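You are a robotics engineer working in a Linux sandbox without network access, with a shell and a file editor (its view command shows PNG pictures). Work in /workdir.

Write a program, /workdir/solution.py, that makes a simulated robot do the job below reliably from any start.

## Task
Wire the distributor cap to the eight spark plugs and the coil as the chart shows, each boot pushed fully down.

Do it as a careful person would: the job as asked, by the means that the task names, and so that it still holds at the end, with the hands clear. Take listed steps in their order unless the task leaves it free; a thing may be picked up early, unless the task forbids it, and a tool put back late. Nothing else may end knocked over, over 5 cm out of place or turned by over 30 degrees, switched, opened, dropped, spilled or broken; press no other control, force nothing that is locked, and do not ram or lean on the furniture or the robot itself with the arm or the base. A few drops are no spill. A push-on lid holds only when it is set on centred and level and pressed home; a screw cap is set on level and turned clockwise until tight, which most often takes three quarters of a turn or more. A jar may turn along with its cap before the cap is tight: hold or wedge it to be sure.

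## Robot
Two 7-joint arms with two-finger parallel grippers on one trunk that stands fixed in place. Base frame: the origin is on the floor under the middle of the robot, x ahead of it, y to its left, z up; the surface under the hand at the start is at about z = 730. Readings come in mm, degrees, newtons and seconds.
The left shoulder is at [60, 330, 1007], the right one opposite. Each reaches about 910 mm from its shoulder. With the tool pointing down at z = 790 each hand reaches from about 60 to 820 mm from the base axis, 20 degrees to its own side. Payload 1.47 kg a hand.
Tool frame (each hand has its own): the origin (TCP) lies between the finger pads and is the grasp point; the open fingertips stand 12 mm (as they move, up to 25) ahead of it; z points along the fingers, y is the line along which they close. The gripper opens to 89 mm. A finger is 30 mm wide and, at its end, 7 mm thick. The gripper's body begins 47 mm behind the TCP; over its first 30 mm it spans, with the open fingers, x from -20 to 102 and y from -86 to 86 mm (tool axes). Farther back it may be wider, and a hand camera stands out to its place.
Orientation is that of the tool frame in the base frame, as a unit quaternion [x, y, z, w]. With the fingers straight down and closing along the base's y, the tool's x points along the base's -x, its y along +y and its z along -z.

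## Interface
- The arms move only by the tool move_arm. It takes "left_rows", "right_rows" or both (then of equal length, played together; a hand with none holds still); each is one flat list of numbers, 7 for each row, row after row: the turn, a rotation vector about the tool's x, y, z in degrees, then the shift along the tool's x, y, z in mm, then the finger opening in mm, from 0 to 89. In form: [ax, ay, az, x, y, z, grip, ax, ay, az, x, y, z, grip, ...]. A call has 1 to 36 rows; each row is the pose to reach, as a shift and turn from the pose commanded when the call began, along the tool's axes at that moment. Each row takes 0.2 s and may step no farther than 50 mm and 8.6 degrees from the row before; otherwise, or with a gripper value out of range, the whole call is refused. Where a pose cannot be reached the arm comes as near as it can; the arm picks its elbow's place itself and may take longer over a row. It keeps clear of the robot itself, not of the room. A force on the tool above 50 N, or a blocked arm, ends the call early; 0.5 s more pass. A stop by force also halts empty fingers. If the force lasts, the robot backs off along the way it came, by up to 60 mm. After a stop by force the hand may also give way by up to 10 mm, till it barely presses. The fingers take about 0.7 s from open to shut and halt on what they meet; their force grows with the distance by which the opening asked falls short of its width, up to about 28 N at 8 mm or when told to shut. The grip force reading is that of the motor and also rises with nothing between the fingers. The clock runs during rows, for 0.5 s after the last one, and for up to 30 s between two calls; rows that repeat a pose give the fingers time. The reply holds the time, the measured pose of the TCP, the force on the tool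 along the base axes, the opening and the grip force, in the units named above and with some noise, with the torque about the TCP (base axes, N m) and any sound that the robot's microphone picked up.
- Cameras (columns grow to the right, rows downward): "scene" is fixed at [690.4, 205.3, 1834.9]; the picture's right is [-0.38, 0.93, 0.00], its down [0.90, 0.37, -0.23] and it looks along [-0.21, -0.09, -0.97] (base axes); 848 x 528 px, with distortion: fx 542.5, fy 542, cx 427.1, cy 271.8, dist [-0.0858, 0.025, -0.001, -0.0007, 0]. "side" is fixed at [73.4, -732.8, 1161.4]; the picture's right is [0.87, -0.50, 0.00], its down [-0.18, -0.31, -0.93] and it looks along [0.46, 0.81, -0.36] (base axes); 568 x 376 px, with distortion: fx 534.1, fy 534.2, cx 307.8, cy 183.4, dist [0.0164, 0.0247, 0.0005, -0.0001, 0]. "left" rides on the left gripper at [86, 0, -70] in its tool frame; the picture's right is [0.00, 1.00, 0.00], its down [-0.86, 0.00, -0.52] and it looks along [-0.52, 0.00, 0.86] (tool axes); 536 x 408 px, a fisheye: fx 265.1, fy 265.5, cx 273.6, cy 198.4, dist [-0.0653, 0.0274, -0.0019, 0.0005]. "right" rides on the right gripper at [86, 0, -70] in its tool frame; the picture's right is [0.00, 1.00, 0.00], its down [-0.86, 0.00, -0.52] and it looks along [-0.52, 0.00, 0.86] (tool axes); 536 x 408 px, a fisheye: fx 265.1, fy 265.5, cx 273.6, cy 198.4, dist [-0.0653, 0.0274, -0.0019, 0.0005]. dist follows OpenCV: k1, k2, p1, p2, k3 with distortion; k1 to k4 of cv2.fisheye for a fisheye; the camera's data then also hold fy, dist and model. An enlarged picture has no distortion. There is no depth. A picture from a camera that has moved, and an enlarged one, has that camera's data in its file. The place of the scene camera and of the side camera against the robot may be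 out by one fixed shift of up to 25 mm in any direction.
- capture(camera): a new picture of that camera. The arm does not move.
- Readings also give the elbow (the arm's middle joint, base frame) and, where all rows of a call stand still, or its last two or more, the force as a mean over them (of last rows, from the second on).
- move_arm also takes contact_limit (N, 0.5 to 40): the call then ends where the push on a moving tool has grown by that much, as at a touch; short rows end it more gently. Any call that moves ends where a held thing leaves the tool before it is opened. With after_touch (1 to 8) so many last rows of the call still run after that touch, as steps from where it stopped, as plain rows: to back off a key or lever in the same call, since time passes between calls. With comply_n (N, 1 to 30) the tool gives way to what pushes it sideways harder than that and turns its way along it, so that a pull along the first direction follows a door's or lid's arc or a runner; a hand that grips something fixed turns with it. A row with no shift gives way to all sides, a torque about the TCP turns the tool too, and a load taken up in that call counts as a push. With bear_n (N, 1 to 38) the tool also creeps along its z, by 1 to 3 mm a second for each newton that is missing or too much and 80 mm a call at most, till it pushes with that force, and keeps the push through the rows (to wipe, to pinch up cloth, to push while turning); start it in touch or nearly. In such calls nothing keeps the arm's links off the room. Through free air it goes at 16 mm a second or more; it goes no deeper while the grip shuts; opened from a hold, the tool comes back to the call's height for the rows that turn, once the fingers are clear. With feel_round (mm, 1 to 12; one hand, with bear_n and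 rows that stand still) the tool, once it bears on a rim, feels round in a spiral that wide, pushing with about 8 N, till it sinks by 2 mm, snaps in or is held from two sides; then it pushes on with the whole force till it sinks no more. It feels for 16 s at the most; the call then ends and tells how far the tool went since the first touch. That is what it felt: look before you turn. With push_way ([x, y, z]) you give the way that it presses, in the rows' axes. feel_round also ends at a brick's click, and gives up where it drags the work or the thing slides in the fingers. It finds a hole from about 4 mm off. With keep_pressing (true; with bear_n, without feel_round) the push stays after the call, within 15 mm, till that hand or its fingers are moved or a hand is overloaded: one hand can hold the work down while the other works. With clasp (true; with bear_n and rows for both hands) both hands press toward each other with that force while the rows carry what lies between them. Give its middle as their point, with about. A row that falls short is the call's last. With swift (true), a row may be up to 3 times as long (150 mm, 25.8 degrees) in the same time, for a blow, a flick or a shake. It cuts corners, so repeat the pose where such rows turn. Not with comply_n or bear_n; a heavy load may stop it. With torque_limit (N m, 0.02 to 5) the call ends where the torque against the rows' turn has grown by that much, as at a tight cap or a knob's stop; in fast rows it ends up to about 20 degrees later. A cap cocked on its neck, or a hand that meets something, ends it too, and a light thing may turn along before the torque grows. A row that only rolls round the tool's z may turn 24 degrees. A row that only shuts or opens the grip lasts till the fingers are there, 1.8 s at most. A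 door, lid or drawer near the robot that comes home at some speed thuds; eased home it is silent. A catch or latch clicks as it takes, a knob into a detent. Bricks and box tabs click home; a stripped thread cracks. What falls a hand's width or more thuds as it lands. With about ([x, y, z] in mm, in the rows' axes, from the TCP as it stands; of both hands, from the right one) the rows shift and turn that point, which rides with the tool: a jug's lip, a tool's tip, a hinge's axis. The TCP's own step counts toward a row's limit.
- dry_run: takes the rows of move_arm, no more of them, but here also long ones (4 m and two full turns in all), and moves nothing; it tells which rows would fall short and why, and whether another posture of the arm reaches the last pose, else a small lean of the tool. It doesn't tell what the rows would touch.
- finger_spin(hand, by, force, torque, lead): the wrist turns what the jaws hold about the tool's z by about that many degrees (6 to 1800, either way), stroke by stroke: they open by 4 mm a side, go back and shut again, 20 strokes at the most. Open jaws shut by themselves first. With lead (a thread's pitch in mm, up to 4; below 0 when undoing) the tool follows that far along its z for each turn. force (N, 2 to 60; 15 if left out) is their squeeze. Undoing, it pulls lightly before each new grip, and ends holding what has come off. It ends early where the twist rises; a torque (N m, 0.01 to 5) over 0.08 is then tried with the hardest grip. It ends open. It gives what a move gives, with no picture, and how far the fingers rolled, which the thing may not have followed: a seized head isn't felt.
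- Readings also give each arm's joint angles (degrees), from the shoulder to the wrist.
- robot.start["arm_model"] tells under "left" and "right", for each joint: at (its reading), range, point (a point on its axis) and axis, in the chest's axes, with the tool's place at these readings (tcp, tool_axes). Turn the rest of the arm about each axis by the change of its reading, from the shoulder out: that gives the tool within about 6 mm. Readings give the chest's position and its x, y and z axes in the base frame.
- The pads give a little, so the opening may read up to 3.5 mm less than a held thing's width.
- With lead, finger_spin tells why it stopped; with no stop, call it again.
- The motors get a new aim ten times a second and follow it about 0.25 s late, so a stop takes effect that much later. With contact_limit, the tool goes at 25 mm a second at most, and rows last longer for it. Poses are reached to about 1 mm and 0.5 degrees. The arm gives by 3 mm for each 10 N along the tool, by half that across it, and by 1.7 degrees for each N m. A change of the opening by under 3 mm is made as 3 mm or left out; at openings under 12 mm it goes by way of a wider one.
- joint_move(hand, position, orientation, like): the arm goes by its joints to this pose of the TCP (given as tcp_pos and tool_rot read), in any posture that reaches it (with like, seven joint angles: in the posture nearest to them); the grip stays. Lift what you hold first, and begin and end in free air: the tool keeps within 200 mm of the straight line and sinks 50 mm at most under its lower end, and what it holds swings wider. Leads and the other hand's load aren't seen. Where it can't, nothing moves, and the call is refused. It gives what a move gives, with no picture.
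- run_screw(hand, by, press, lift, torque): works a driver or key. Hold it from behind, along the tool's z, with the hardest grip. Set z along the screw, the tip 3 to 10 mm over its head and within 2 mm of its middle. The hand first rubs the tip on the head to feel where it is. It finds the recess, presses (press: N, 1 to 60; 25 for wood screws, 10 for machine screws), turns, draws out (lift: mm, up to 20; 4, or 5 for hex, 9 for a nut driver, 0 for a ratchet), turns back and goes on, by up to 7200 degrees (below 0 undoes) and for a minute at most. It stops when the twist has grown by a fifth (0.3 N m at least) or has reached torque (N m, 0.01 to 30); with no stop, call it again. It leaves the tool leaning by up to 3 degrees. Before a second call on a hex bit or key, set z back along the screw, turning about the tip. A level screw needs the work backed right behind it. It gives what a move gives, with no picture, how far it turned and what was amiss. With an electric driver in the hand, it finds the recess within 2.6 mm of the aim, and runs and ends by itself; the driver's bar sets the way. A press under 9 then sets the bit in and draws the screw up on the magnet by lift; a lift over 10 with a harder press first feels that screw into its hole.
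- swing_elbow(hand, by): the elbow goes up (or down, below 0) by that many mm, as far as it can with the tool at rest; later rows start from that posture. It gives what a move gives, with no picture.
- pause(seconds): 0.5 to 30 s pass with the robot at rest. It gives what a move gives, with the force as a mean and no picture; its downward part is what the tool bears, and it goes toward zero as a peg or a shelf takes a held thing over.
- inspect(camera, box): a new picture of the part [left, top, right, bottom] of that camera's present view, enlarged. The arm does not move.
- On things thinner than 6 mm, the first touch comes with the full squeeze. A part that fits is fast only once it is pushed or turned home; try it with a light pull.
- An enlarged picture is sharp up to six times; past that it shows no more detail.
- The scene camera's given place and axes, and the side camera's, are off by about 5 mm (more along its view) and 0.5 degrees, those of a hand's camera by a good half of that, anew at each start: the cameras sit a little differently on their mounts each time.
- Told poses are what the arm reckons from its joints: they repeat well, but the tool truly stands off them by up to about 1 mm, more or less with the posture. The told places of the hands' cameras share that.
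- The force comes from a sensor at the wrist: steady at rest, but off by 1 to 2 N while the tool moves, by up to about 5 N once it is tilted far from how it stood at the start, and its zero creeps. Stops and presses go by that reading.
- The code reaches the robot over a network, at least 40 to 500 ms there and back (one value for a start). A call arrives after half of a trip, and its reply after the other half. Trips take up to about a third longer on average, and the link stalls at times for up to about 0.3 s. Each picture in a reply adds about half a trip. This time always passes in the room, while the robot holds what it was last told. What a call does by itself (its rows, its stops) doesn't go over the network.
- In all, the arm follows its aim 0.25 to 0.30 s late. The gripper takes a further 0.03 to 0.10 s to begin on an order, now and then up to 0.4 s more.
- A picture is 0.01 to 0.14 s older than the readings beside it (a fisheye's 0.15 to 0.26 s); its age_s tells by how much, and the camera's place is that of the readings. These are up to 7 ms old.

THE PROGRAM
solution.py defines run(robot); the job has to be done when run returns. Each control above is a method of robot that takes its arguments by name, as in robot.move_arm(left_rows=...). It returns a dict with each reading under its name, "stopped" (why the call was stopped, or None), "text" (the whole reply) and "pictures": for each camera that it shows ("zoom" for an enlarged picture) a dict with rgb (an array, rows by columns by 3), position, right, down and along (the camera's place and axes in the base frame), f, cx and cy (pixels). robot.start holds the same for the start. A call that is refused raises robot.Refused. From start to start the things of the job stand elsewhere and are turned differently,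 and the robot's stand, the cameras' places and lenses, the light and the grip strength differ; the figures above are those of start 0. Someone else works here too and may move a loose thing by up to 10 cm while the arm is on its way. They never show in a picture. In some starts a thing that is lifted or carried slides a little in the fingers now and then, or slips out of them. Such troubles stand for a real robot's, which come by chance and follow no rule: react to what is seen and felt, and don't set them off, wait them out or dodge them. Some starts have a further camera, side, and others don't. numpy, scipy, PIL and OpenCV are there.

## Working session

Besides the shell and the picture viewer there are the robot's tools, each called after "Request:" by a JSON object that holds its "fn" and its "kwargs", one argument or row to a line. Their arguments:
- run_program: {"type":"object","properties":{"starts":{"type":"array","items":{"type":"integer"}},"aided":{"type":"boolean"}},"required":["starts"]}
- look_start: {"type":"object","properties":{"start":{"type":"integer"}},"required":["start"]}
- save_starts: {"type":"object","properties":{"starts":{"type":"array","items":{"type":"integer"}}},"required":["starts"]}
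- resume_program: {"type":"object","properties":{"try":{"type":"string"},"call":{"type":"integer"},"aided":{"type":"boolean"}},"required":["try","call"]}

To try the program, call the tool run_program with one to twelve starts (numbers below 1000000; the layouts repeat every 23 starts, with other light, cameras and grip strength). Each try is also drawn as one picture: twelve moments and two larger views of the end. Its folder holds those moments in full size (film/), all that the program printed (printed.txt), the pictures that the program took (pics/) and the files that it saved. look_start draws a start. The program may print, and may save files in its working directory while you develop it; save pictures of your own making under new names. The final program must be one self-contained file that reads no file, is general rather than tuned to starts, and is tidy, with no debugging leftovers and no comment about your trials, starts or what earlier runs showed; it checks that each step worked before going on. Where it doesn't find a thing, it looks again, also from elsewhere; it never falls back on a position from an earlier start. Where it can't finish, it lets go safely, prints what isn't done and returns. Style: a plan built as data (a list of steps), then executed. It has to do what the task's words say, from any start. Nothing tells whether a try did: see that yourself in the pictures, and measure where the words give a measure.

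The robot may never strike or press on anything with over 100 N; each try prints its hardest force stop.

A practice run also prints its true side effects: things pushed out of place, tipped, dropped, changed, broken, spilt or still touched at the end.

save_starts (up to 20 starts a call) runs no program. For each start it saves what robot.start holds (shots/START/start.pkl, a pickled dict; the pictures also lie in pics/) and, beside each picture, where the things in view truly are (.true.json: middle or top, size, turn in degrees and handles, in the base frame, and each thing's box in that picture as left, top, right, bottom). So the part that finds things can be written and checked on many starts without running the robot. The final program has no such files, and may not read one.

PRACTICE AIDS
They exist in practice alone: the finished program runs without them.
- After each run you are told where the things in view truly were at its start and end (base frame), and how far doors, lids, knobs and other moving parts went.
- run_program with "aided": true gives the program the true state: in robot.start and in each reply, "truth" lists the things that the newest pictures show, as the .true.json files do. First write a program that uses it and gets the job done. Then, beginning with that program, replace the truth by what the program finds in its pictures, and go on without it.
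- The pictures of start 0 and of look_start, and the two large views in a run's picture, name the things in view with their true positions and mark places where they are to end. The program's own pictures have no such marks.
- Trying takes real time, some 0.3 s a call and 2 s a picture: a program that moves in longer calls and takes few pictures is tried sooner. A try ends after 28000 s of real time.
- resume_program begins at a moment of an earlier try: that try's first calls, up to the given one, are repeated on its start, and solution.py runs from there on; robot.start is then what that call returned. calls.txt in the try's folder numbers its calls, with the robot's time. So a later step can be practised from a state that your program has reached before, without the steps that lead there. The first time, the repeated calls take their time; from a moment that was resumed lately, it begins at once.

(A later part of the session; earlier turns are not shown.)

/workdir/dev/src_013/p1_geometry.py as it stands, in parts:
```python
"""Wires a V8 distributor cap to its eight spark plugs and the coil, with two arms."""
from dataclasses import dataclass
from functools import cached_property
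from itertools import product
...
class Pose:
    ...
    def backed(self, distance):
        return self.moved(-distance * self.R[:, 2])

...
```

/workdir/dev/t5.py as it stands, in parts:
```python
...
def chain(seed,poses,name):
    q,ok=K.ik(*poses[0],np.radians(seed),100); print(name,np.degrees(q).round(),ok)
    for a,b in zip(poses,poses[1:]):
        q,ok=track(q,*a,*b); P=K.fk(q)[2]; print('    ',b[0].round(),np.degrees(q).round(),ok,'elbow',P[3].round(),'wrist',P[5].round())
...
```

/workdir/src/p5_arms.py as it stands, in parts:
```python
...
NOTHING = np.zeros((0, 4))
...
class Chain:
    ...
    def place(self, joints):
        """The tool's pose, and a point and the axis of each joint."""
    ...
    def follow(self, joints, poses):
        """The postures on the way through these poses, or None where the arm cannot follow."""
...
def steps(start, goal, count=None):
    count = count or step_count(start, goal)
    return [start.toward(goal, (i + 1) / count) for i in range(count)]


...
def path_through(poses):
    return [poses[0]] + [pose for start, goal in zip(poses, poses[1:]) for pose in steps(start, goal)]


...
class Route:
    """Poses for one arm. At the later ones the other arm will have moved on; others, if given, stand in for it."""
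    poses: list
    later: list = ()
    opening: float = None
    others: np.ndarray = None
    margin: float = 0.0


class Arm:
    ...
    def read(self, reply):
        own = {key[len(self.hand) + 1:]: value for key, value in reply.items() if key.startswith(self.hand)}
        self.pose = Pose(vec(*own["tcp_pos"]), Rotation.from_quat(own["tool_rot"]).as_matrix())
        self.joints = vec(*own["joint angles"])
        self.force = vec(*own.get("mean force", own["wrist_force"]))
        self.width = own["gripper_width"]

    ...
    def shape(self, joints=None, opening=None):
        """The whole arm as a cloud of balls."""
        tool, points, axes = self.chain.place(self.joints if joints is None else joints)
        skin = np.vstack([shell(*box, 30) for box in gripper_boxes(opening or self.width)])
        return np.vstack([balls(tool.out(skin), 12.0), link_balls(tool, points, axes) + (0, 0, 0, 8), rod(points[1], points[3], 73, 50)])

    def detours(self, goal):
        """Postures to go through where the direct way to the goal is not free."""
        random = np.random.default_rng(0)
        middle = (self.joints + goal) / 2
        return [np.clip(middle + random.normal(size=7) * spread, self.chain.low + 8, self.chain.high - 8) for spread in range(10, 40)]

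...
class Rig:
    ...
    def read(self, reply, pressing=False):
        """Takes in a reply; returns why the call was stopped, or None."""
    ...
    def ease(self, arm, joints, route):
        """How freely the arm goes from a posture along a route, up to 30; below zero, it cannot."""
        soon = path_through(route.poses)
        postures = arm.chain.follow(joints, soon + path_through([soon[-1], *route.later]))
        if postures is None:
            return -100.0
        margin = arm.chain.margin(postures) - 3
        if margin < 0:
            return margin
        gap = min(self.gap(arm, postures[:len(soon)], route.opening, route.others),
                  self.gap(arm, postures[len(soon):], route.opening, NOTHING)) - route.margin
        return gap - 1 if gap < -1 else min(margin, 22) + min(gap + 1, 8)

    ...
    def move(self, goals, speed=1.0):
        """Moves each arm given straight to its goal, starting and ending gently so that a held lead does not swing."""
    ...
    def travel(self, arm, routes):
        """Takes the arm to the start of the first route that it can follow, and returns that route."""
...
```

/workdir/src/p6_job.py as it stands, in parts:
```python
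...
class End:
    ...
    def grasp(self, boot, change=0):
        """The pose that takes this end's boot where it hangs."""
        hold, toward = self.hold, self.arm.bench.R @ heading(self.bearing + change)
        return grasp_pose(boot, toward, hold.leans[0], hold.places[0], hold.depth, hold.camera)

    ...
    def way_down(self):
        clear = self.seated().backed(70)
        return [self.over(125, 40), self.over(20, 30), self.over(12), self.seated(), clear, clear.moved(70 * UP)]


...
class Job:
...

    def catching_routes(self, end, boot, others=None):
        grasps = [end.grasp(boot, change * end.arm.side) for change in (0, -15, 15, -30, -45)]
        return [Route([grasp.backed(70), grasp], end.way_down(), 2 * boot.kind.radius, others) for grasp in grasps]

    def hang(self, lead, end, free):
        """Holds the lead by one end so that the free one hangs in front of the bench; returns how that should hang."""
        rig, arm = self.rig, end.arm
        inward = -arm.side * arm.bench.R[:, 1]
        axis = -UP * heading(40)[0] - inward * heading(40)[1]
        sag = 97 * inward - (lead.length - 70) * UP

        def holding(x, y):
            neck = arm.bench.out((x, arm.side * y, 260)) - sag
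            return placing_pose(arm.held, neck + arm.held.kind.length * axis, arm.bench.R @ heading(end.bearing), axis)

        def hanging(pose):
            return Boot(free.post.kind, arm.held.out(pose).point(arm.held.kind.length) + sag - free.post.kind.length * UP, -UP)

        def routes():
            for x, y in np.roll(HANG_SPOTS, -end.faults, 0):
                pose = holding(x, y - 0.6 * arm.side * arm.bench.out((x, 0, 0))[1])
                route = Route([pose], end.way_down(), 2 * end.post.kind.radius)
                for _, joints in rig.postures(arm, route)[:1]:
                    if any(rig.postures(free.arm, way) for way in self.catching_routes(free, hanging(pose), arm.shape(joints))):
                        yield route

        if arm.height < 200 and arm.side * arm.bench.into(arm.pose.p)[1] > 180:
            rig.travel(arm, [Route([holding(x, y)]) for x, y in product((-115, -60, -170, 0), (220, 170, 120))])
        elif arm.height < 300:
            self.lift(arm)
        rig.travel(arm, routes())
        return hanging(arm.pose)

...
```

```bash
cd /workdir; cat src/p3*.py src/p4*.py
```

```text
# ---------------------------------------------------------------- finding boots in pictures


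@dataclass(frozen=True)
class Kind:
    """A rubber boot: a barrel from the mouth on, then a cone to the neck, where the cable leaves."""
    colour: str
    radius: float
    barrel: float
    length: float

    def rings(self):
        """Points on its outline, with the mouth at the origin and opening along z."""
        profile = [(0, self.radius), (self.barrel, self.radius), (self.length, 5.5)]
        return np.array([r * heading(a) - s * UP for s, r in profile for a in range(0, 360, 10)])


GREY = Kind("grey", 9.5, 42.0, 52.0)
BLACK = Kind("black", 11.5, 26.0, 36.0)
CORD = Kind("cable", 3.5, 40.0, 40.0)


@dataclass
class Boot:
    """A boot, or a short piece of cable taken as one. The axis points out of the mouth."""
    kind: Kind
    mouth: np.ndarray
    axis: np.ndarray
    score: float = 0.0

    def point(self, from_mouth):
        return self.mouth - np.multiply.outer(from_mouth, self.axis)

    @property
    def middle(self):
        return self.point(self.kind.length / 2)

    def frame(self):
        across = unit(np.cross(self.axis, np.eye(3)[np.argmin(abs(self.axis))]))
        return Pose(self.mouth, np.column_stack([across, np.cross(self.axis, across), self.axis]))

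    def moved(self, shift):
        return Boot(self.kind, self.mouth + shift, self.axis, self.score)

    def into(self, pose):
        return Boot(self.kind, pose.into(self.mouth), self.axis @ pose.R, self.score)

    def out(self, pose):
        return Boot(self.kind, pose.out(self.mouth), pose.R @ self.axis, self.score)


def colour_layers(view):
    """For each colour, how well each pixel fits it, from 0 to 1."""
    r, g, b = view.logs()
    magenta, blue, light = r + b - 2 * g, b - r, g - np.log(136)
    rubber = above(magenta, -0.11, 0.06) * above(-magenta, -0.38, 0.08)
    layers = {
        "grey": rubber * above(blue, 0.02, 0.05) * above(-blue, -0.25, 0.05) * above(light, -0.7, 0.12) * above(-light, -0.4, 0.1),
        "black": rubber * above(blue, -0.05, 0.08) * above(-blue, -0.36, 0.08) * above(-light, 0.55, 0.12),
        "red": above(r - g, 0.35, 0.1) * above(magenta, 0.3, 0.1),
        "yellow": above(g - b, 0.45, 0.1) * above(r - g, -0.02, 0.05) * above(g - r, -0.3, 0.05),
    }
    return {colour: layer + view.hidden * (0.3 - layer) for colour, layer in layers.items()}


def directions(count):
    """Directions spread evenly over the sphere."""
    z = 1 - (2 * np.arange(count) + 1) / count
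    around = np.arange(count) * np.pi * (3 - 5 ** 0.5)
    return np.column_stack([np.sqrt(1 - z * z) * np.cos(around), np.sqrt(1 - z * z) * np.sin(around), z])


def boot_scores(views, kind, cable, mouths, axes):
    """How much each guess looks like a boot with its cable; 1 at best."""
    r, size = kind.radius, kind.length
    inner = grid(np.linspace(0.08, 0.8, 5) * size, vec(-0.7, 0, 0.7) * r).reshape(-1, 2)
    outer = grid(np.linspace(0.1, 0.8, 4) * size, vec(-r - 2.5, r + 2.5)).reshape(-1, 2)
    stub = grid(size + vec(3, 7, 12), vec(0)).reshape(-1, 2)
    total = 0
    for view in views:
        sight = unit(mouths - view.pose.p)
        across = unit(np.cross(axes, sight))
        ahead = square_to(axes, sight) * (2.5 + r * abs(np.sum(axes * sight, -1, keepdims=True)))

        def mean(colour, places, origins=mouths):
            points = origins[:, None] - places[:, :1] * axes[:, None] + places[:, 1:] * across[:, None]
            return view.at(view.layers[colour], points, 0.3).mean(1)

        front = mean(kind.colour, grid(vec(0), vec(-0.4, 0, 0.4) * r).reshape(-1, 2), mouths + ahead)
        total = total + mean(kind.colour, inner) - 0.4 * mean(kind.colour, outer) - 0.2 * front + 0.5 * (mean(cable, stub) - 1)
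    return total / len(views)


def find_boots(views, kind, cable, places, axes=None, most=8):
    """The boots whose necks lie at or near the given places, best first."""
    axes = directions(300) if axes is None else axes
    middle = places.mean(0)
    near = []
    for view in views:
        blur = 3.5 * view.scale(middle)
        rubber, wire = (cv2.GaussianBlur(view.layers[colour], (0, 0), blur) for colour in (kind.colour, cable))
        near.append(view.at(np.minimum(np.minimum(rubber, wire) / 0.25, 1), places, 0.4))
    near = np.mean(near, 0)
    necks = places[np.argsort(-near)[:np.sum(near > 0.45)]]
    if not len(necks):
        return []
    necks = necks[np.sort(np.unique(necks // 6, axis=0, return_index=True)[1])[:700]]
    necks, axes = np.repeat(necks, len(axes), 0), np.tile(axes, (len(necks), 1))
    probes = [(cable, -8), (kind.colour, 0.4 * kind.length), (kind.colour, 0.85 * kind.length)]
    rough = sum(view.at(view.layers[colour], necks + s * axes, 0.3) for view in views for colour, s in probes)
    keep = np.argsort(-rough)[:12000]
    mouths, axes = necks[keep] + kind.length * axes[keep], axes[keep]
    scores = boot_scores(views, kind, cable, mouths, axes)
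    middles = mouths - kind.length / 2 * axes
    boots = []
    for _ in range(most):
        best = np.argmax(scores)
        if scores[best] < 0.1:
            break
        boot = climb(views, cable, Boot(kind, mouths[best], axes[best]))
        scores[(length(middles - middles[best]) < 15) | (length(middles - boot.middle) < 15)] = -1
        boots.append(boot)
    found = []
    for boot in sorted(boots, key=lambda b: -b.score):
        if boot.score > 0.35 and not any(same_in_a_view(views, boot, other) for other in found):
            found.append(boot)
    return found


def same_in_a_view(views, one, other):
    """Whether both claim the same patch of some picture."""
    return any(length(v.pixels(one.middle) - v.pixels(other.middle)) < 9 * v.scale(one.middle)
               and length(v.pixels(one.mouth) - v.pixels(other.mouth)) < 15 * v.scale(one.middle) for v in views)


def climb(views, cable, boot):
    """The best-looking boot near a guess."""
    random = np.random.default_rng(0)
    middle, axis, half = boot.middle, boot.axis, boot.kind.length / 2
    for spread in (3, 2.2, 1.5, 1, 0.7):
        noise = random.normal(size=(2, 200, 3)) * spread
        noise[:, 0] = 0
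        middles, axes = middle + noise[0], unit(axis + noise[1] / half)
        scores = boot_scores(views, boot.kind, cable, middles + half * axes, axes)
        best = np.argmax(scores)
        middle, axis = middles[best], axes[best]
    return Boot(boot.kind, middle + half * axis, axis, float(scores[best]))


def outline(view, boot):
    """Points of the boot that lie on its outline in a view, and the outline's outward normals in pixels."""
    points = boot.frame().out(boot.kind.rings())
    pixels = view.pixels(points)
    hull = cv2.convexHull(pixels.astype(np.float32), returnPoints=False).ravel()
    hull = np.append(hull, hull[0])
    steps = np.diff(pixels[hull], axis=0)
    run = np.append(0, np.cumsum(length(steps)))
    marks = (np.arange(70) + 0.5) / 70 * run[-1]
    normals = unit(steps[np.searchsorted(run, marks) - 1] @ [[0, -1], [1, 0]])
    on_outline = np.column_stack([np.interp(marks, run, points[hull, i]) for i in range(3)])
    outward = np.sum(normals * (view.pixels(on_outline) - pixels.mean(0)), 1, keepdims=True)
    return on_outline, normals * np.sign(outward)


def edges_seen(view, boot, reach):
    """Where the boot's outline shows: its points, their normals, the pixels of the edge, and weights."""
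    points, normals = outline(view, boot)
    scale = view.scale(boot.middle)
    offsets = np.arange(-reach - 1.5, reach + 1.51, 0.125)
    pixels = view.pixels(points)
    rubber = np.where(view.hidden > 0, np.nan, view.layers[boot.kind.colour]).astype(np.float32)
    profiles = sample(rubber, pixels[:, None] + normals[:, None] * offsets[:, None] * scale, np.nan)
    ramp = np.sin(np.linspace(0, 2 * np.pi, 25))
    falls = np.nan_to_num(np.lib.stride_tricks.sliding_window_view(profiles, 25, axis=1) @ ramp / ramp[:12].sum())
    offsets = offsets[12:-12]
    best = np.argmax(falls * (1 - 0.3 * (offsets / reach) ** 2), 1)
    found = pixels + normals * offsets[best, None] * scale
    strength = falls[np.arange(len(best)), best]
    clear = (strength > 0.3) & (abs(offsets[best]) < reach - 0.1)
    return points, normals / scale, found, np.where(clear, strength, 0)


def fit_boot(views, guess, loose=(4.0, 12.0), reaches=(4, 3, 2, 1.5)):
    """Fits the outline to the edges. loose is how far (mm, degrees) the guess may be out.

    The score of the result is the share of the outline that lies on an edge.
    """
    frame = Pose(guess.middle, guess.frame().R)
    half = guess.kind.length / 2

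    def placed(x):
        return Pose(frame.p + x[:3], frame.R @ turn((x[3], x[4], 0), 1))

    x = np.zeros(5)
    for reach in reaches:
        pose = placed(x)
        boot = Boot(guess.kind, pose.out(half * UP), pose.R[:, 2])
        edges = [(view, *edges_seen(view, boot, reach)) for view in views]

        def misses(x):
            now = placed(x)
            return np.concatenate([np.sum((view.pixels(now.out(pose.into(points))) - found) * normals, 1) * weights
                                   for view, points, normals, found, weights in edges])

        x = least_squares(lambda x: np.concatenate([misses(x) / 0.5, x[:3] / loose[0], x[3:] / loose[1]]),
                          x, loss="cauchy", max_nfev=15).x
    weights = np.concatenate([edge[-1] for edge in edges])
    pose = placed(x)
    return Boot(guess.kind, pose.out(half * UP), pose.R[:, 2], float(np.mean(abs(misses(x)) < 0.8 * weights)))


def at_height(views, boot, height):
    """The boot moved along the line of sight, where pictures tell least, until its middle is at that height."""
    sight = sum(unit(boot.middle - view.pose.p) for view in views)
    return boot.moved(sight * (height - boot.middle[2]) / sight[2])


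def neck_shift(view, boot, cable):
    """How far toward its mouth a boot lies from where it is thought to be, going by where its cable begins.

    It is zero where the picture does not tell that from no shift at all.
    """
    neck = boot.point(boot.kind.length)
    sight = unit(view.pose.p - neck)
    facing, slant = square_to(sight, boot.axis), length(np.cross(sight, boot.axis))
    shifts = np.arange(-26, 26.1, 0.5)
    strip = neck + CORD.radius * facing + shifts[:, None, None] * boot.axis + vec(-1, 0, 1)[:, None] * np.cross(boot.axis, facing)
    wire = view.at(view.layers[cable], strip, 0.3).mean(1)
    falls = np.lib.stride_tricks.sliding_window_view(wire, 25) @ np.sign(np.arange(12, -13, -1)) / 12
    best = np.argmax(falls * (1 - 0.3 * (shifts[12:-12] / 20) ** 2))
    shift = shifts[12 + best]
    return float(shift) if slant > 0.5 and falls[best] > 0.6 and abs(shift) * slant > 2.4 else 0.0


def trace(views, boot, cable, table):
    """Points 10 mm apart on the cable that leaves a boot, from its neck on and as far as it shows."""
    layers = [cv2.GaussianBlur(view.layers[cable], (0, 0), 1.5 * view.scale(boot.middle)) for view in views]
    ways, way, points = directions(3000), -boot.axis, [boot.point(boot.kind.length)]
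    for _ in range(26):
        near = ways[ways @ way > 0.85]
        probes = points[-1] + near[:, None] * vec(7, 14, 21)[:, None]
        seen = np.min([view.at(layer, probes) for view, layer in zip(views, layers)], 0)
        fit = (seen * above(probes[..., 2], table + 1, 1.5)).mean(1)
        best = np.argmax(fit + near @ way)
        if fit[best] < 0.4:
            break
        way = near[best]
        points.append(points[-1] + 10 * way)
    return np.array(points)

# ---------------------------------------------------------------- the test bench
# Its frame has the origin on the table under the cap's middle, x toward the coil, y to the odd plugs.

FIRING_ORDER = (1, 8, 4, 3, 6, 5, 7, 2)
TOWER_RING = 49.0
BRASS_HEIGHT = 96.5
CAP_TOP = 78.0
CAP_RADIUS = 62.0


@dataclass(frozen=True)
class Post:
    """A terminal. top is the height of its tip, seat that of a boot's mouth when it is fully down."""
    name: str
    x: float
    y: float
    top: float
    seat: float
    kind: Kind

    def at(self, height):
        return vec(self.x, self.y, height)


def bench_posts(first_tower):
    """All terminals by name; the towers go clockwise in firing order from the bearing of number 1."""
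    posts = [Post("centre", 0, 0, 98, 81, BLACK), Post("coil", 110, 0, 97.2, 80.2, BLACK)]
    for step, number in enumerate(FIRING_ORDER):
        x, y, _ = TOWER_RING * heading(first_tower - 45 * step)
        posts.append(Post(f"tower {number}", x, y, 98, 81, BLACK))
        posts.append(Post(f"plug {number}", 45 * ((number - 1) // 2) - 50, 115 if number % 2 else -115, 95, 62, GREY))
    return {post.name: post for post in posts}


BRASS = np.array([TOWER_RING * heading(22.5 + 45 * i) for i in range(8)] + [vec(0, 0, 0), vec(110, 0, -0.8)]) + BRASS_HEIGHT * UP


def balls(points, radius):
    """Rows of x, y, z and radius."""
    points = np.reshape(points, (-1, 3))
    return np.column_stack([points, np.full(len(points), radius)])


def rod(start, end, radius, spacing):
    return balls(np.linspace(start, end, int(length(np.subtract(end, start)) / spacing) + 2), radius)


def shell(low, high, spacing):
    """Points on the faces of a box."""
    points = grid(*(np.linspace(a, b, int((b - a) / spacing) + 2) for a, b in zip(low, high))).reshape(-1, 3)
    return points[np.any(np.isclose(points, low) | np.isclose(points, high), axis=1)]


def drum(x, radius, top):
    rings = [(r, top) for r in np.arange(radius, 0, -12)] + [(radius, z) for z in np.arange(top, 10, -14)]
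    return [vec(x, 0, z) + r * heading(a) for r, z in rings for a in np.arange(0, 360, 600 / r)]


def bench_shape(posts):
    """The bench as a cloud of balls, with the room that the chart behind it may take up."""
    parts = [shell((-75, y, 5), (109, y + 60, 45), 9) for y in (99, -159)]
    parts += [grid(np.linspace(-99, 149, 26), np.linspace(-169, 169, 35), [5.0]), drum(0, CAP_RADIUS - 1, CAP_TOP - 1), drum(110, 29, 76)]
    shape = [balls(part, 1.0) for part in parts] + [balls(vec(-56, 46, 38), 21.0), balls(grid([-91, 141], [-161, 161], [7]), 7.0)]
    for post in posts.values():
        shape += [rod(post.at(post.seat), post.at(post.top - 13), 7.0, 5), balls(post.at(post.top - 4), 4.0)]
        if post.kind is GREY:
            shape.append(balls(post.at(50), 11.0))
    shape += [rod((255 + 0.3 * z, -290, z), (255 + 0.3 * z, 290, z), 15.0, 30) for z in range(15, 280, 30)]
    return np.vstack(shape)


def boot_shape(boot):
    r = boot.kind.radius
    return rod(boot.point(r / 2), boot.point(boot.kind.length - r), r, 5)


def arch_shape(one, other, cable_length):
    """A fitted lead's cable, taken as half an ellipse between the necks of its boots."""
    start, end = (post.at(post.seat + post.kind.length) for post in (one, other))
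    half = length(end - start) / 2
    rise = np.sqrt(max(2 * (cable_length / np.pi) ** 2 - half ** 2, 900))
    return balls([start + (end - start) * (1 - cos) / 2 + rise * sin * UP for cos, sin, _ in map(heading, range(0, 181, 5))], 4.0)


def brass_misses(view, spots, bench, camera=None):
    """For each brass terminal, the nearest spot seen and how far off it is in mm."""
    gaps = length(view.pixels(bench.out(BRASS), camera)[:, None] - spots) / view.scale(bench.out(BRASS[8]))
    return spots[gaps.argmin(1)], gaps.min(1)


def rough_bench(view, target):
    """The bench's frame from one picture of the brass terminals, which lie as high as the target, or None."""
    spots = brass_spots(view, view.scale(target))
    if len(spots) < 8:
        return None
    rays = view.rays(spots)
    tips = view.pose.p + rays * ((target[2] - view.pose.p[2]) / rays[:, 2:])
    guesses = [Pose(tip - BRASS_HEIGHT * UP, turn(UP, yaw)) for tip in tips for yaw in range(-180, 180, 2)]
    costs = [np.minimum(brass_misses(view, spots, guess)[1], 8).sum() for guess in guesses]
    best = guesses[np.argmin(costs)]
    misses = brass_misses(view, spots, best)[1]
    return best if misses[-1] < 6 and np.sum(misses < 5) >= 8 else None


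def adjust_bench(views, rough):
    """The bench's frame and the error of the camera's mount, from pictures of the terminals from all round.

    Each picture's own place is allowed a small error too.
    """
    spots = [brass_spots(view, view.scale(rough.out(BRASS[8]))) for view in views]
    seen = [(view, found) for view, found in zip(views, spots) if len(found)]
    spreads = np.repeat([np.inf, 3, 0.3, 0.6], [4, 3, 3, 3 * len(seen)])

    def unpack(x):
        error = Pose(x[4:7], turn(x[7:10], 1))
        cameras = [view.pose.then(error).moved(shift) for (view, _), shift in zip(seen, x[10:].reshape(-1, 3))]
        return Pose(rough.p + x[:3], rough.R @ turn(UP, x[3])), error, cameras

    def misses(x, matches):
        bench, _, cameras = unpack(x)
        gaps = [(view.pixels(bench.out(BRASS), camera) - near)[ok] / view.scale(bench.out(BRASS[8]))
                for (view, _), camera, (near, ok) in zip(seen, cameras, matches)]
        return np.concatenate([np.vstack(gaps).ravel() / 0.15, x / spreads])

    x = np.zeros(len(spreads))
    for gate in (16, 8, 3, 1.5):
        bench, _, cameras = unpack(x)
        nearest = [brass_misses(view, found, bench, camera) for (view, found), camera in zip(seen, cameras)]
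        matches = [(near, gaps < gate) for near, gaps in nearest]
        if sum(ok.sum() >= 6 for _, ok in matches) < 4:
            raise Trouble("the brass terminals do not show clearly enough")
        x = least_squares(misses, x, loss="soft_l1", x_scale="jac", args=(matches,)).x
    return unpack(x)[:2]


def first_tower(view, bench):
    """The bearing of the tower that the white label on the cap marks as number 1."""
    bearings = 22.5 + 45 * np.arange(8)
    patch = grid(np.arange(-5, 6.0), np.arange(-5, 6.0), [CAP_TOP]).reshape(-1, 3)
    r, g, b = view.logs()
    white = above(b - r, -0.1, 0.05)
    shares = [view.at(white, bench.out(patch + 27 * heading(bearing))).mean() for bearing in bearings]
    if max(shares) < 0.5:
        raise Trouble("the label of tower 1 does not show")
    return bearings[np.argmax(shares)]
```

```bash
cd /workdir; cat dev/wrap.py; cat dev/ck.py dev/x1.py dev/res.py dev/m.sh; cat dev/mock.py
```

```text
# ================= DEV WRAPPER (not part of the final program)
import pickle, time, traceback, sys, os
np.set_printoptions(precision=2, suppress=True, linewidth=200)
class D: step=None; truth=None; rig=None; job=None; n=0; t0=time.time(); now=0; f=None; calls=0
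def log(*a):
    if D.f is None: D.f=open('log.txt','w')
    print('%6.1f r%5d c%4d'%(D.now,time.time()-D.t0,D.calls),*a,file=D.f,flush=True)
def _bgr(v): return np.clip(v.rgb[:,:,::-1],0,255).astype(np.uint8).copy()
def _draw(v,boots,cols):
    im=_bgr(v)
    for b,col in zip(boots,cols):
        try: u=v.pixels(outline(v,b)[0])
        except Exception: continue
        for a in np.clip(u,-99,9999): cv2.circle(im,(int(a[0]+.5),int(a[1]+.5)),1,col,-1)
    cs=cv2.findContours(v.hidden.astype(np.uint8),cv2.RETR_EXTERNAL,cv2.CHAIN_APPROX_NONE)[0]; cv2.drawContours(im,cs,-1,(255,120,0),1)
    return im
def _pack(v): return dict(rgb=v.raw,gains=v.gains,p=v.pose.p,R=v.pose.R,focal=v.focal,centre=v.centre,hidden=np.packbits(v.hidden>0),info=v.info)
def _bt(b): return None if b is None else (b.kind.colour,b.mouth,b.axis,b.score)
def _fmt(b):
    E=D.rig.left.bench; c=b.into(E) if E else b
    return '%s mid %s ax %s s %.2f'%(b.kind.colour,c.middle.round(1),c.axis,b.score)
def _save(name,views,boots,cols):
    ims=[_draw(v,boots,cols) for v in views]; h=max(i.shape[0] for i in ims)
    cv2.imwrite('%s.jpg'%name,np.hstack([cv2.copyMakeBorder(i,0,h-i.shape[0],0,0,0) for i in ims]))
_look=Rig.look
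def look(self,arm,target,radius,aspect=1.0):
    v=_look(self,arm,target,radius,aspect); D.n+=1
    if v is None: log('look',D.n,'none'); return v
    v.gains=arm.gains; v.raw=np.clip(v.rgb/arm.gains+.5,0,255).astype(np.uint8); v.n=D.n; who=sys._getframe(1).f_code.co_name
    v.info=dict(n=D.n,hand=arm.hand,who=who,t=D.now,target=target,arms={a.hand:dict(p=a.pose.p,R=a.pose.R,w=a.width,held=_bt(a.held),bench=a.bench and (a.bench.p,a.bench.R)) for a in self.arms})
    pickle.dump(_pack(v),open('v%03d.pkl'%D.n,'wb'))
    held=[a.held.out(a.pose) for a in self.arms if a.held]
    _save('v%03d_%s'%(D.n,who),[v],held,[(0,255,255)]*2); log('look',D.n,who,arm.hand); return v
Rig.look=look
_find=find_boots
def find_boots(views,kind,cable,places,*a,**k):
    r=_find(views,kind,cable,places,*a,**k)
    for b in r: log('  found',_fmt(b))
    _save('f%03d_find'%views[-1].n,views,r,[(0,255,255)]*99); return r
_fit=fit_boot
def fit_boot(views,guess,*a,**k):
    r=_fit(views,guess,*a,**k); log('  fit',[v.n for v in views],_fmt(r),'moved',(r.mouth-guess.mouth).round(1),'%.1f'%angle_between(r.axis,guess.axis))
    pickle.dump(([v.n for v in views],_bt(guess),_bt(r)),open('fit%03d.pkl'%views[-1].n,'wb'))
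    _save('f%03d_fit'%views[-1].n,views,[guess,r],[(255,0,255),(0,255,255)]); return r
class Proxy:
    def __init__(s,r): s._r=r; s.start=r.start; s.Refused=r.Refused
    def __getattr__(s,name):
        f=getattr(s._r,name)
        def call(**k):
            try: r=f(**k)
            except s.Refused as e: log('REFUSED',name,e); raise
            D.calls+=1; D.now=r.get('time',D.now); D.truth=r.get('truth')
            if D.rig and D.rig.left.bench and name=='inspect' and D.truth:
                T=D.truth if isinstance(D.truth,list) else D.truth.get('things',[])
                for a in D.rig.arms:
                    if a.held:
                        c=[a.pose.into(t['centre']) for t in T if 'boot' in t.get('name','') and length(a.pose.into(t['centre']))<50]
                        if c: log('    TRUTH held',a.hand,'mid',a.held.middle,'true',*c)
            if name in('move_arm','joint_move'):
                hands=[h for h in('left','right') if h+'_rows' in k or k.get('hand')==h]
                log(' ',name,*['%s p%s q%s F%s w%.1f'%(h[0],np.round(r[h+'_tcp_pos']).astype(int),np.round(r[h+'_joint angles']).astype(int),np.round(r[h+'_wrist_force']).astype(int),r[h+'_gripper_width']) for h in hands],'n%d'%(len(k.get(hands[0]+'_rows',[]))//7),r['stopped'] and r['stopped'][:90] or '',*[l for l in r['text'].splitlines() if l.startswith('heard')])
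            return r
        return call
import io
class _P(pickle.Pickler):
    def persistent_id(s,o):
        if isinstance(o,Proxy): return 'robot'
        if o is GREY: return 'GREY'
        if o is BLACK: return 'BLACK'
        if isinstance(o,type) and globals().get(o.__name__) is o and o.__module__==Pose.__module__: return o.__name__
class _U(pickle.Unpickler):
    def persistent_load(s,n): return D.robot if n=='robot' else globals()[n]
def checkpoint(job,name,args):
    for a in job.rig.arms: a.lens.rgb=a.lens.hidden=None
    keep=job.rig.things; job.rig.things=None
    with open('ck%04d_%s.pkl'%(D.calls,name),'wb') as f: _P(f).dump((job,name,args,D.calls,D.n,D.step))
    job.rig.things=keep
def restore(robot,data):
    D.robot=Proxy(robot); job,name,args,D.calls,D.n,D.step=_U(io.BytesIO(data)).load(); D.job=job; D.rig=job.rig; job.set_bench(job.rig.right.bench); return job,name,args
def _trace(cls,name):
    f=getattr(cls,name)
    def g(self,*a,**k):
        if name=='wire': D.step=a
        log('>',name,*[x.hand if isinstance(x,Arm) else x.name if isinstance(x,Post) else x.post.name if isinstance(x,End) else x for x in a if isinstance(x,(Arm,Post,str,End))])
        if name in('wire','pick','catch','fit_inner','fit_outer','fit'): checkpoint(self,name,a)
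        try: return f(self,*a,**k)
        except Trouble as e: log('TROUBLE in',name,e); raise
    g.__name__=name; setattr(cls,name,g); return g
_init=Job.__init__
def init(self,robot): _init(self,robot); D.job=self; D.rig=self.rig
Job.__init__=init
_skip={'__init__','clutter','grasps','set_bench','mouth','next_step','catching_routes','measure_held'}
_new={f:_trace(Job,n) for n,f in list(vars(Job).items()) if callable(f) and n not in _skip and not n.startswith('_')}
PLAN=[(_new.get(s[0],s[0]),*s[1:]) for s in PLAN]
def snap(name):
    r=D.rig.robot; c=r.capture(camera='scene')['pictures']['scene']; v=View(c); u=v.pixels(D.rig.left.bench.out((20,0,100))); 
    box=[int(max(0,u[0]-130)),int(max(0,u[1]-100)),int(min(v.size[0],u[0]+130)),int(min(v.size[1],u[1]+100))]
    cv2.imwrite(name+'.jpg',r.inspect(camera='scene',box=box)['pictures']['zoom']['rgb'][:,:,::-1])
_run=run
def run(robot):
    try: _run(Proxy(robot))
    except Exception: log(traceback.format_exc()); print(traceback.format_exc()[-600:])
    if D.rig.left.bench: snap('z_end')
    log('END')

_wire=Job.wire
"""load a checkpoint into the kinematic mock"""
src=open('/workdir/dev/mock.py').read().split("if __name__")[0]; exec(src)
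import io
def load(run,name):
    k=int(run.split('start')[1]); R=Mock(k,None); R.ming=99; R.step=None
    class U(pickle.Unpickler):
        def persistent_load(s,n): return R if n=='robot' else globals()[n]
    job,nm,args,*_=U(open(f'/workdir/runs/{run}/{name}.pkl','rb')).load(); R.job=job; job.set_bench(job.rig.right.bench)
    for a in job.rig.arms: R.ch[a.hand]=a.chain; R.q[a.hand]=a.joints; R.w[a.hand]=a.width
    return R,job,args
def worst(rig,arm,route,q=None):
    poses=path_through(list(route.poses)+list(route.later))
    q=q if q is not None else arm.chain.solve(poses[0],arm.joints,60); P=arm.chain.follow(q,poses); boxes=gripper_boxes(route.opening or arm.width)
    for i,j in enumerate(P):
        g=rig.gap(arm,[j],route.opening,NOTHING)
        if g<3:
            tool,pts,ax=arm.chain.place(j); T=np.vstack([rig.things,rig.stands]); d=box_gaps(boxes,tool.into(T[:,:3]))-T[:,3]; k=d.argmin()
            print('  ',i,len(P),'gap %.1f'%g,'tool',arm.bench.into(tool.p),'ball',arm.bench.into(T[k,:3]),T[k,3],'in tool',tool.into(T[k,:3]),'%.1f'%d[k])
PLAN=PLAN[:5]
import sys,glob,re
for d in sorted(glob.glob(f'/workdir/runs/{sys.argv[1]}_*')):
    L=open(d+'/log.txt').read().splitlines(); out=[]
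    for l in L:
        m=re.search(r'RESULT (\w+) ?(\d?) (\w+) \[(.*?)\]',l)
        if m: z=float(m[4].split()[-1]); out.append('%s%s%s%+.0f'%(m[1][0],m[2],'' if m[3]=='True' else '!',z))
    print(d.split('_')[-1],L[-1].split()[1:3],len(out),' '.join(out))
cd /workdir; python3 dev/mock.py "list($1)[0::2]" > /tmp/m1 2>&1 &  python3 dev/mock.py "list($1)[1::2]" >/tmp/m2 2>&1; wait; cat /tmp/m1 /tmp/m2 | sed 's/array//g'
"""kinematics-only stand-in for the robot; perception replaced by made-up truth. env: V verbose, X explain, SLIP rate, CORD rate, SWAY rate, N leads"""
exec(open('/workdir/dev/lib.py').read())
import traceback, collections
VERB=os.environ.get('V'); ENV=lambda k,d=0: float(os.environ.get(k,d))
def log(*a):
    if VERB: print(*a)
def where(n=2): return [f.name for f in traceback.extract_stack() if 'p6' in f.filename][-n:]
class Mock:
    class Refused(Exception): pass
    def __init__(s,k,rng):
        s.start=pickle.load(open(f'/workdir/shots/{k%23}/start.pkl','rb')); s.ch={h:Chain(s.start,h) for h in('left','right')}; s.rng=rng
        s.q={h:vec(*s.start[h+'_joint angles']) for h in s.ch}; s.w={h:88.8 for h in s.ch}; s.t=0; s.jm=0; s.jmh=[]; s.minm=99; s.calls=0; s.why=None; s.has={h:16 for h in s.ch}; s.ming=99; s.where=None; s.short=[]
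    def rep(s):
        r=dict(stopped=None,text='heard: snap',time=s.t)
        for h in s.ch:
            P=s.ch[h].place(s.q[h])[0]; r.update({h+'_tcp_pos':P.p,h+'_tool_rot':Rotation.from_matrix(P.R).as_quat(),h+'_joint angles':s.q[h],h+'_wrist_force':[0,0,0],h+'_gripper_width':max(s.w[h],s.has[h]),h+'_grasp_force':28})
        return r
    def move_arm(s,**k):
        s.calls+=1; hs=[h for h in s.ch if h+'_rows' in k]; P={h:s.ch[h].place(s.q[h])[0] for h in hs}; rows={h:np.reshape(k[h+'_rows'],(-1,7)) for h in hs}
        for h in hs:
            d=np.diff(np.vstack([np.zeros(7),rows[h]]),axis=0); assert len(d)<=36 and length(d[:,:3]).max()<8.6 and length(d[:,3:6]).max()<50,d
        for i in range(len(rows[hs[0]])):
            for h in hs:
                r=rows[h][i]; q=s.ch[h].solve(P[h].then(Pose(r[3:6],turn(r[:3],1))),s.q[h],30); s.w[h]=r[6]
                if q is None: log('SHORT',h,s.q[h]); s.short.append(where(1)[0]); return s.rep()
                s.q[h]=q; s.minm=min(s.minm,s.ch[h].margin(q))
            s.t+=.2
            if len(hs)==2 or i%2==0: s.check(hs)
        for h in hs:
            if getattr(s.job.rig,h).held and s.rng and s.rng.random()<ENV('SLIP'): s.has[h]=s.rng.choice([0,0,6]) if s.has[h]>6 else 0; log('SLIP',h,s.has[h],where())
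        s.t+=.7; log('  move',where(1),*[(h,s.ch[h].place(s.q[h])[0].p.round(),s.q[h].round()) for h in hs]); return s.rep()
    def check(s,hs):
        rig=s.job.rig
        for h in hs:
            a=getattr(rig,h); o=rig.other(a); keep=a.things,a.bench; a.things=a.things[:1]*0; a.bench=Pose(np.zeros(3),np.eye(3))
            g=12+rig.gap(a,[s.q[h]],max(s.w[h],16),o.shape(s.q[o.hand],max(s.w[o.hand],16))); a.things,a.bench=keep
            if g<s.ming: s.ming=g; s.where=where()+[s.step]; log("MINGAP",round(g),h,s.q[h].round())
    def joint_move(s,hand,position,orientation,like):
        s.q[hand]=vec(*like); s.t+=4; s.jm+=1; s.calls+=1; log('  JM',where(1),hand,np.round(position),np.round(like))
        if getattr(s.job.rig,hand).held: s.jmh.append(where(1)[0][:2]+s.step[-1][-1])
        return s.rep()
    def pause(s,seconds): s.t+=seconds+.2; s.waits=getattr(s,'waits',0)+(seconds>20); return s.rep()
def explain(rig,arm,route):
    poses=route.poses
    print('   EXPLAIN',arm.hand,'from',arm.pose.p.round(),arm.joints.round(),'to',[(p.p.round(),p.R[:,2],p.R[:,0]) for p in poses[:1]],len(poses),len(route.later),'other',rig.other(arm).pose.p.round(),where(9))
    for seed in ELBOW_SEEDS[:4]:
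        g=min([vec(*seed,w) for w in(-130,-45,45,130)],key=lambda j:arm.chain.place(j)[0].gap(poses[0])[1]); q=arm.chain.solve(poses[0],g,40)
        if q is None: print('      no ik'); continue
        P=arm.chain.follow(q,path_through(list(poses)+list(route.later)))
        if P is None: print('      ',q.round(),'cannot follow'); continue
        print('      ',q.round(),P[-1].round(),'margin %.0f ease %.1f gap %.1f alone %.1f swing %.0f'%(arm.chain.margin(P),rig.ease(arm,q,route),rig.gap(arm,P,route.opening),rig.gap(arm,P,route.opening,NOTHING),rig.gap(arm,np.linspace(arm.joints,q,20))))
_travel=Rig.travel
def travel(rig,arm,routes):
    if os.environ.get('X'): routes=list(routes)
    try: return _travel(rig,arm,routes)
    except Trouble:
        if os.environ.get('X'):
            if routes: explain(rig,arm,routes[0])
            else: print('no routes',where(9))
        raise
Rig.travel=travel
_close=Rig.close_on
def close_on(rig,arm,boot): rig.robot.has[arm.hand]=6 if boot.kind is CORD else 16; _close(rig,arm,boot)
Rig.close_on=close_on
class FakeView:
    pose=Pose(np.zeros(3),np.eye(3)); rgb=1
    def pixels(s,p): return np.zeros(2)
    def scale(s,p): return 1
def trial(k):
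    global table_gains,rough_bench,adjust_bench,first_tower,find_boots,fit_boot,trace,neck_shift,clutter_round,at_height,print
    rng=np.random.default_rng(k); R=Mock(k,rng)
    cx,cy,yaw=rng.uniform(415,555),rng.uniform(-110,170),rng.uniform(-16,16)
    if k<8: cx,cy,yaw=(415,555)[k&1],(-110,170)[k>>1&1],(-16,16)[k>>2]
    E=Pose(vec(cx,cy,730),turn(UP,yaw)); job=R.job=Job(R); rig=job.rig; R.pics=0; tr=[]
    def look(arm,target,radius,aspect=1):
        R.pics+=1; cam=arm.pose.then(arm.mount)
        if angle_between(target-cam.p,cam.R[:,2])>58: raise Trouble('camera')
        return FakeView()
    rig.look=look; clutter_round=lambda *a: np.zeros((0,4)); neck_shift=lambda *a:0.0; at_height=lambda v,b,h:b
    table_gains=lambda v:1; rough_bench=lambda *a:E; adjust_bench=lambda *a:(E,Pose(np.zeros(3),np.eye(3))); first_tower=lambda *a:157.5
    fit_boot=lambda v,b,*a,**k:Boot(b.kind,b.mouth,b.axis,.5 if 'watch' in where() and len(v)>1 and rng.random()<ENV('SWAY') else 1)
    trace=lambda v,b,c,t:b.point(b.kind.length+np.arange(0,200,10))-6*UP
    st={}
    def find_boots(views,kind,cable,places,axes=None,most=8):
        m=E.into(places.mean(0)); size=np.ptp(places,axis=0)
        if m[2]>150: 
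            a=unit(vec(*rng.normal(size=2)*.1,-1)); return [Boot(kind,places.mean(0)+rng.uniform(-15,15,3)+kind.length*a,a,1)]
        if size.max()>100:
            Y=rng.uniform(185,430) if cable=='red' else rng.uniform(380,530); X=rng.uniform(-150,20) if Y>200 else rng.uniform(-150,-90); a=heading(180+rng.uniform(-20,20)*(Y>230))
            if cable=='red' and rng.random()<ENV('CORD'): Y=rng.uniform(170,178); X=rng.uniform(-50,20); a=heading(180+rng.uniform(0,6)*np.sign(m[1]))
            if kind is BLACK and cable=='red': return []
            st['b']=Boot(kind,vec(X,np.sign(m[1])*Y,kind.radius)+a*kind.length/2,a,1).out(E); log('boot',X,Y)
            if cable=='yellow': return [st['b'],Boot(kind,st['b'].mouth-240*st['b'].axis,-st['b'].axis,1)]
        b=st['b']
        if size.max()<100 and length(b.middle-places.mean(0))>100: b=Boot(kind,b.mouth-240*b.axis,-b.axis,1)
        return [b]
    def enter(end): rig.move({end.arm:end.over(3)}); rig.move({end.arm:end.seated().moved(-6*UP)}); rig.move({end.arm:end.seated()}); return 0
    def push(end,*a): end.home=end.home or rng.random()>=ENV('NOSNAP'); return end.home
    job.enter=enter; job.push=push
    import builtins
    def _p(*a): tr.append(a[0][:70].replace('the ','')); log('!!',*a)
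    steps_=collections.Counter(); _ns=job.next_step
    def ns(lead): r=_ns(lead); steps_[r[0].__name__]+=1; log('--',r[0].__name__); return r
    job.next_step=ns
    _att=job.attempt
    def att(step,*a):
        global print
        try: step(*a); return True
        except Trouble as e: _p('%s %s: %s'%(R.step[-1:],step.__name__,e)); job.troubles+=1; return False
    job.attempt=att
    t=time.time()
    for action,*args in PLAN[:4+int(ENV('N',99))]:
        R.step=args; log('==',action.__name__,args)
        if not any(job.attempt(action,job,*args) for _ in range(3)): break
    print(k,E.p[:2].round(),round(yaw),'done',sum(l.done for l in job.leads.values()),'t %.0f calls %d jm %d %s pics %d minmargin %.0f mingap %.0f %s cpu %.0f'%(R.t,R.calls,R.jm,R.jmh,R.pics,R.minm,R.ming,R.where if R.ming<20 else '',time.time()-t),
          {k:v for k,v in steps_.items() if k in('lay_down','pull_off','undo_catch')} or '',R.short or '',getattr(R,'waits',0) or '',dict(collections.Counter(x for x in tr if 'slipped' not in x)) or '',flush=True)
if __name__=='__main__':
    for k in eval(sys.argv[1]): trial(k)
```

```bash
cd /workdir; python3 - <<'E'
import re
p='src/p5_arms.py'; s=open(p).read()
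s=s.replace('''    """Poses for one arm. At the later ones the other arm will have moved on; others, if given, stand in for it."""
    poses: list
    later: list = ()
    opening: float = None
    others: np.ndarray = None
    margin: float = 0.0
''','''    """Poses for one arm; others, if given, stand in for the other arm, and later_others do so at the later poses."""
    poses: list
    later: list = ()
    opening: float = None
    others: np.ndarray = None
    later_others: np.ndarray = field(default_factory=NOTHING.copy)
    margin: float = 0.0
''')
s=s.replace("route.opening, NOTHING)) - route.margin","route.opening, route.later_others)) - route.margin")
open(p,'w').write(s)
p='src/p1_geometry.py'; s=open(p).read()
s=s.replace("from dataclasses import dataclass\n","from dataclasses import dataclass, field\n")
open(p,'w').write(s)
p='src/p6_job.py'; s=open(p).read()
s=s.replace('''    def catching_routes(self, end, boot, others=None):
        grasps = [end.grasp(boot, change * end.arm.side) for change in (0, -15, 15, -30, -45)]
        return [Route([grasp.backed(70), grasp], end.way_down(), 2 * boot.kind.radius, others) for grasp in grasps]
''','''    def catching_routes(self, end, boot, holding, joints):
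        """Ways to take the boot that hangs from an arm in that posture; first those that stay clear of it up to the posts."""
        holder = holding.arm
        grasps = [end.grasp(boot, change * end.arm.side) for change in (0, -15, 15, -30, -45)]
        onward = holder.chain.follow(joints, path_through([holder.chain.place(joints)[0], holding.way_down()[0]])) or [joints]
        now, later = holder.shape(joints), holder.shape(onward[-1])
        return [[Route([grasp.backed(70), grasp], end.way_down(), 2 * boot.kind.radius, now, others) for grasp in grasps]
                for others in (later, NOTHING)]
''')
open(p,'w').write(s)
E
grep -n "catching_routes" src/p6_job.py
```

```text
411:    def catching_routes(self, end, boot, holding, joints):
439:                    if any(rig.postures(free.arm, way) for way in self.catching_routes(free, hanging(pose), arm.shape(joints))):
501:        rig.move({arm: rig.travel(arm, self.catching_routes(end, boot)).poses[-1]}, 0.6)
```

```bash
cd /workdir; python3 - <<'E'
p='src/p6_job.py'; s=open(p).read()
a=s.index("    def catching_routes("); b=s.index("    def hang(")
s=s[:a]+'''    def catching_routes(self, end, boot, others=None, later_others=NOTHING):
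        grasps = [end.grasp(boot, change * end.arm.side) for change in (0, -15, 15, -30, -45)]
        return [Route([grasp.backed(70), grasp], end.way_down(), 2 * boot.kind.radius, others, later_others) for grasp in grasps]

'''+s[b:]
s=s.replace('''        rig.move({arm: rig.travel(arm, self.catching_routes(end, boot)).poses[-1]}, 0.6)
''','''        roomy = self.catching_routes(end, boot, later_others=holding.arm.shape_at(holding.way_down()[0]))
        rig.move({arm: rig.travel(arm, roomy + self.catching_routes(end, boot)).poses[-1]}, 0.6)
''')
open(p,'w').write(s)
p='src/p5_arms.py'; s=open(p).read()
s=s.replace('''    def detours(self, goal):''','''    def shape_at(self, goal):
        """The whole arm as it will be once it has gone straight to the goal."""
        return self.shape((self.chain.follow(self.joints, steps(self.pose, goal)) or [None])[-1])

    def detours(self, goal):''')
open(p,'w').write(s)
E
time bash dev/m.sh "range(12)"
```

```text
0 [ 415. -110.] -16 done 9 t 708 calls 359 jm 31 [] pics 132 minmargin 5 mingap 17 ['watch', 'views_of', ['yellow', 'coil', 'centre']] cpu 33    
2 [415. 170.] -16 done 9 t 719 calls 359 jm 37 ['ha3'] pics 132 minmargin 4 mingap 6 ['fit_inner', 'carry', ['red', 'plug 7', 'tower 7']] cpu 33    
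4 [ 415. -110.] 16 done 9 t 723 calls 360 jm 37 ['hae', 'ha4', 'ha2'] pics 132 minmargin 4 mingap 3 ['fit_inner', 'carry', ['red', 'plug 6', 'tower 6']] cpu 37    
6 [415. 170.] 16 done 9 t 708 calls 359 jm 31 [] pics 132 minmargin 9 mingap 37  cpu 32    
8 [461. 166.] -6 done 9 t 729 calls 359 jm 38 [] pics 132 minmargin 0 mingap 17 ['fit_inner', 'carry', ['red', 'plug 5', 'tower 5']] cpu 35    
10 [549. -52.] 11 done 9 t 703 calls 359 jm 32 ['ha5'] pics 132 minmargin 4 mingap 27  cpu 34    
1 [ 555. -110.] -16 done 9 t 737 calls 366 jm 39 [] pics 132 minmargin 3 mingap 25  cpu 41    
3 [555. 170.] -16 done 9 t 746 calls 369 jm 40 [] pics 137 minmargin 3 mingap 12 ['fit_inner', 'carry', ['red', 'plug 1', 'tower 1']] cpu 44    {"['tower 8'] catch: left arm finds no free way": 1}
5 [ 555. -110.] 16 done 9 t 743 calls 368 jm 42 ['ha3', 'hae'] pics 132 minmargin 6 mingap 12 ['wire', 'leave', ['red', 'plug 2', 'tower 2']] cpu 41    
7 [555. 170.] 16 done 9 t 736 calls 366 jm 38 ['hae'] pics 132 minmargin 5 mingap 33  cpu 38    
9 [537. -30.] 3 done 9 t 712 calls 359 jm 37 ['ha3'] pics 132 minmargin 15 mingap 34  cpu 33    
11 [433.  30.] 3 done 9 t 724 calls 359 jm 32 ['ha8'] pics 132 minmargin 8 mingap 37  cpu 33    
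real	3m50.273s
user	7m8.343s
sys	0m0.657s
```

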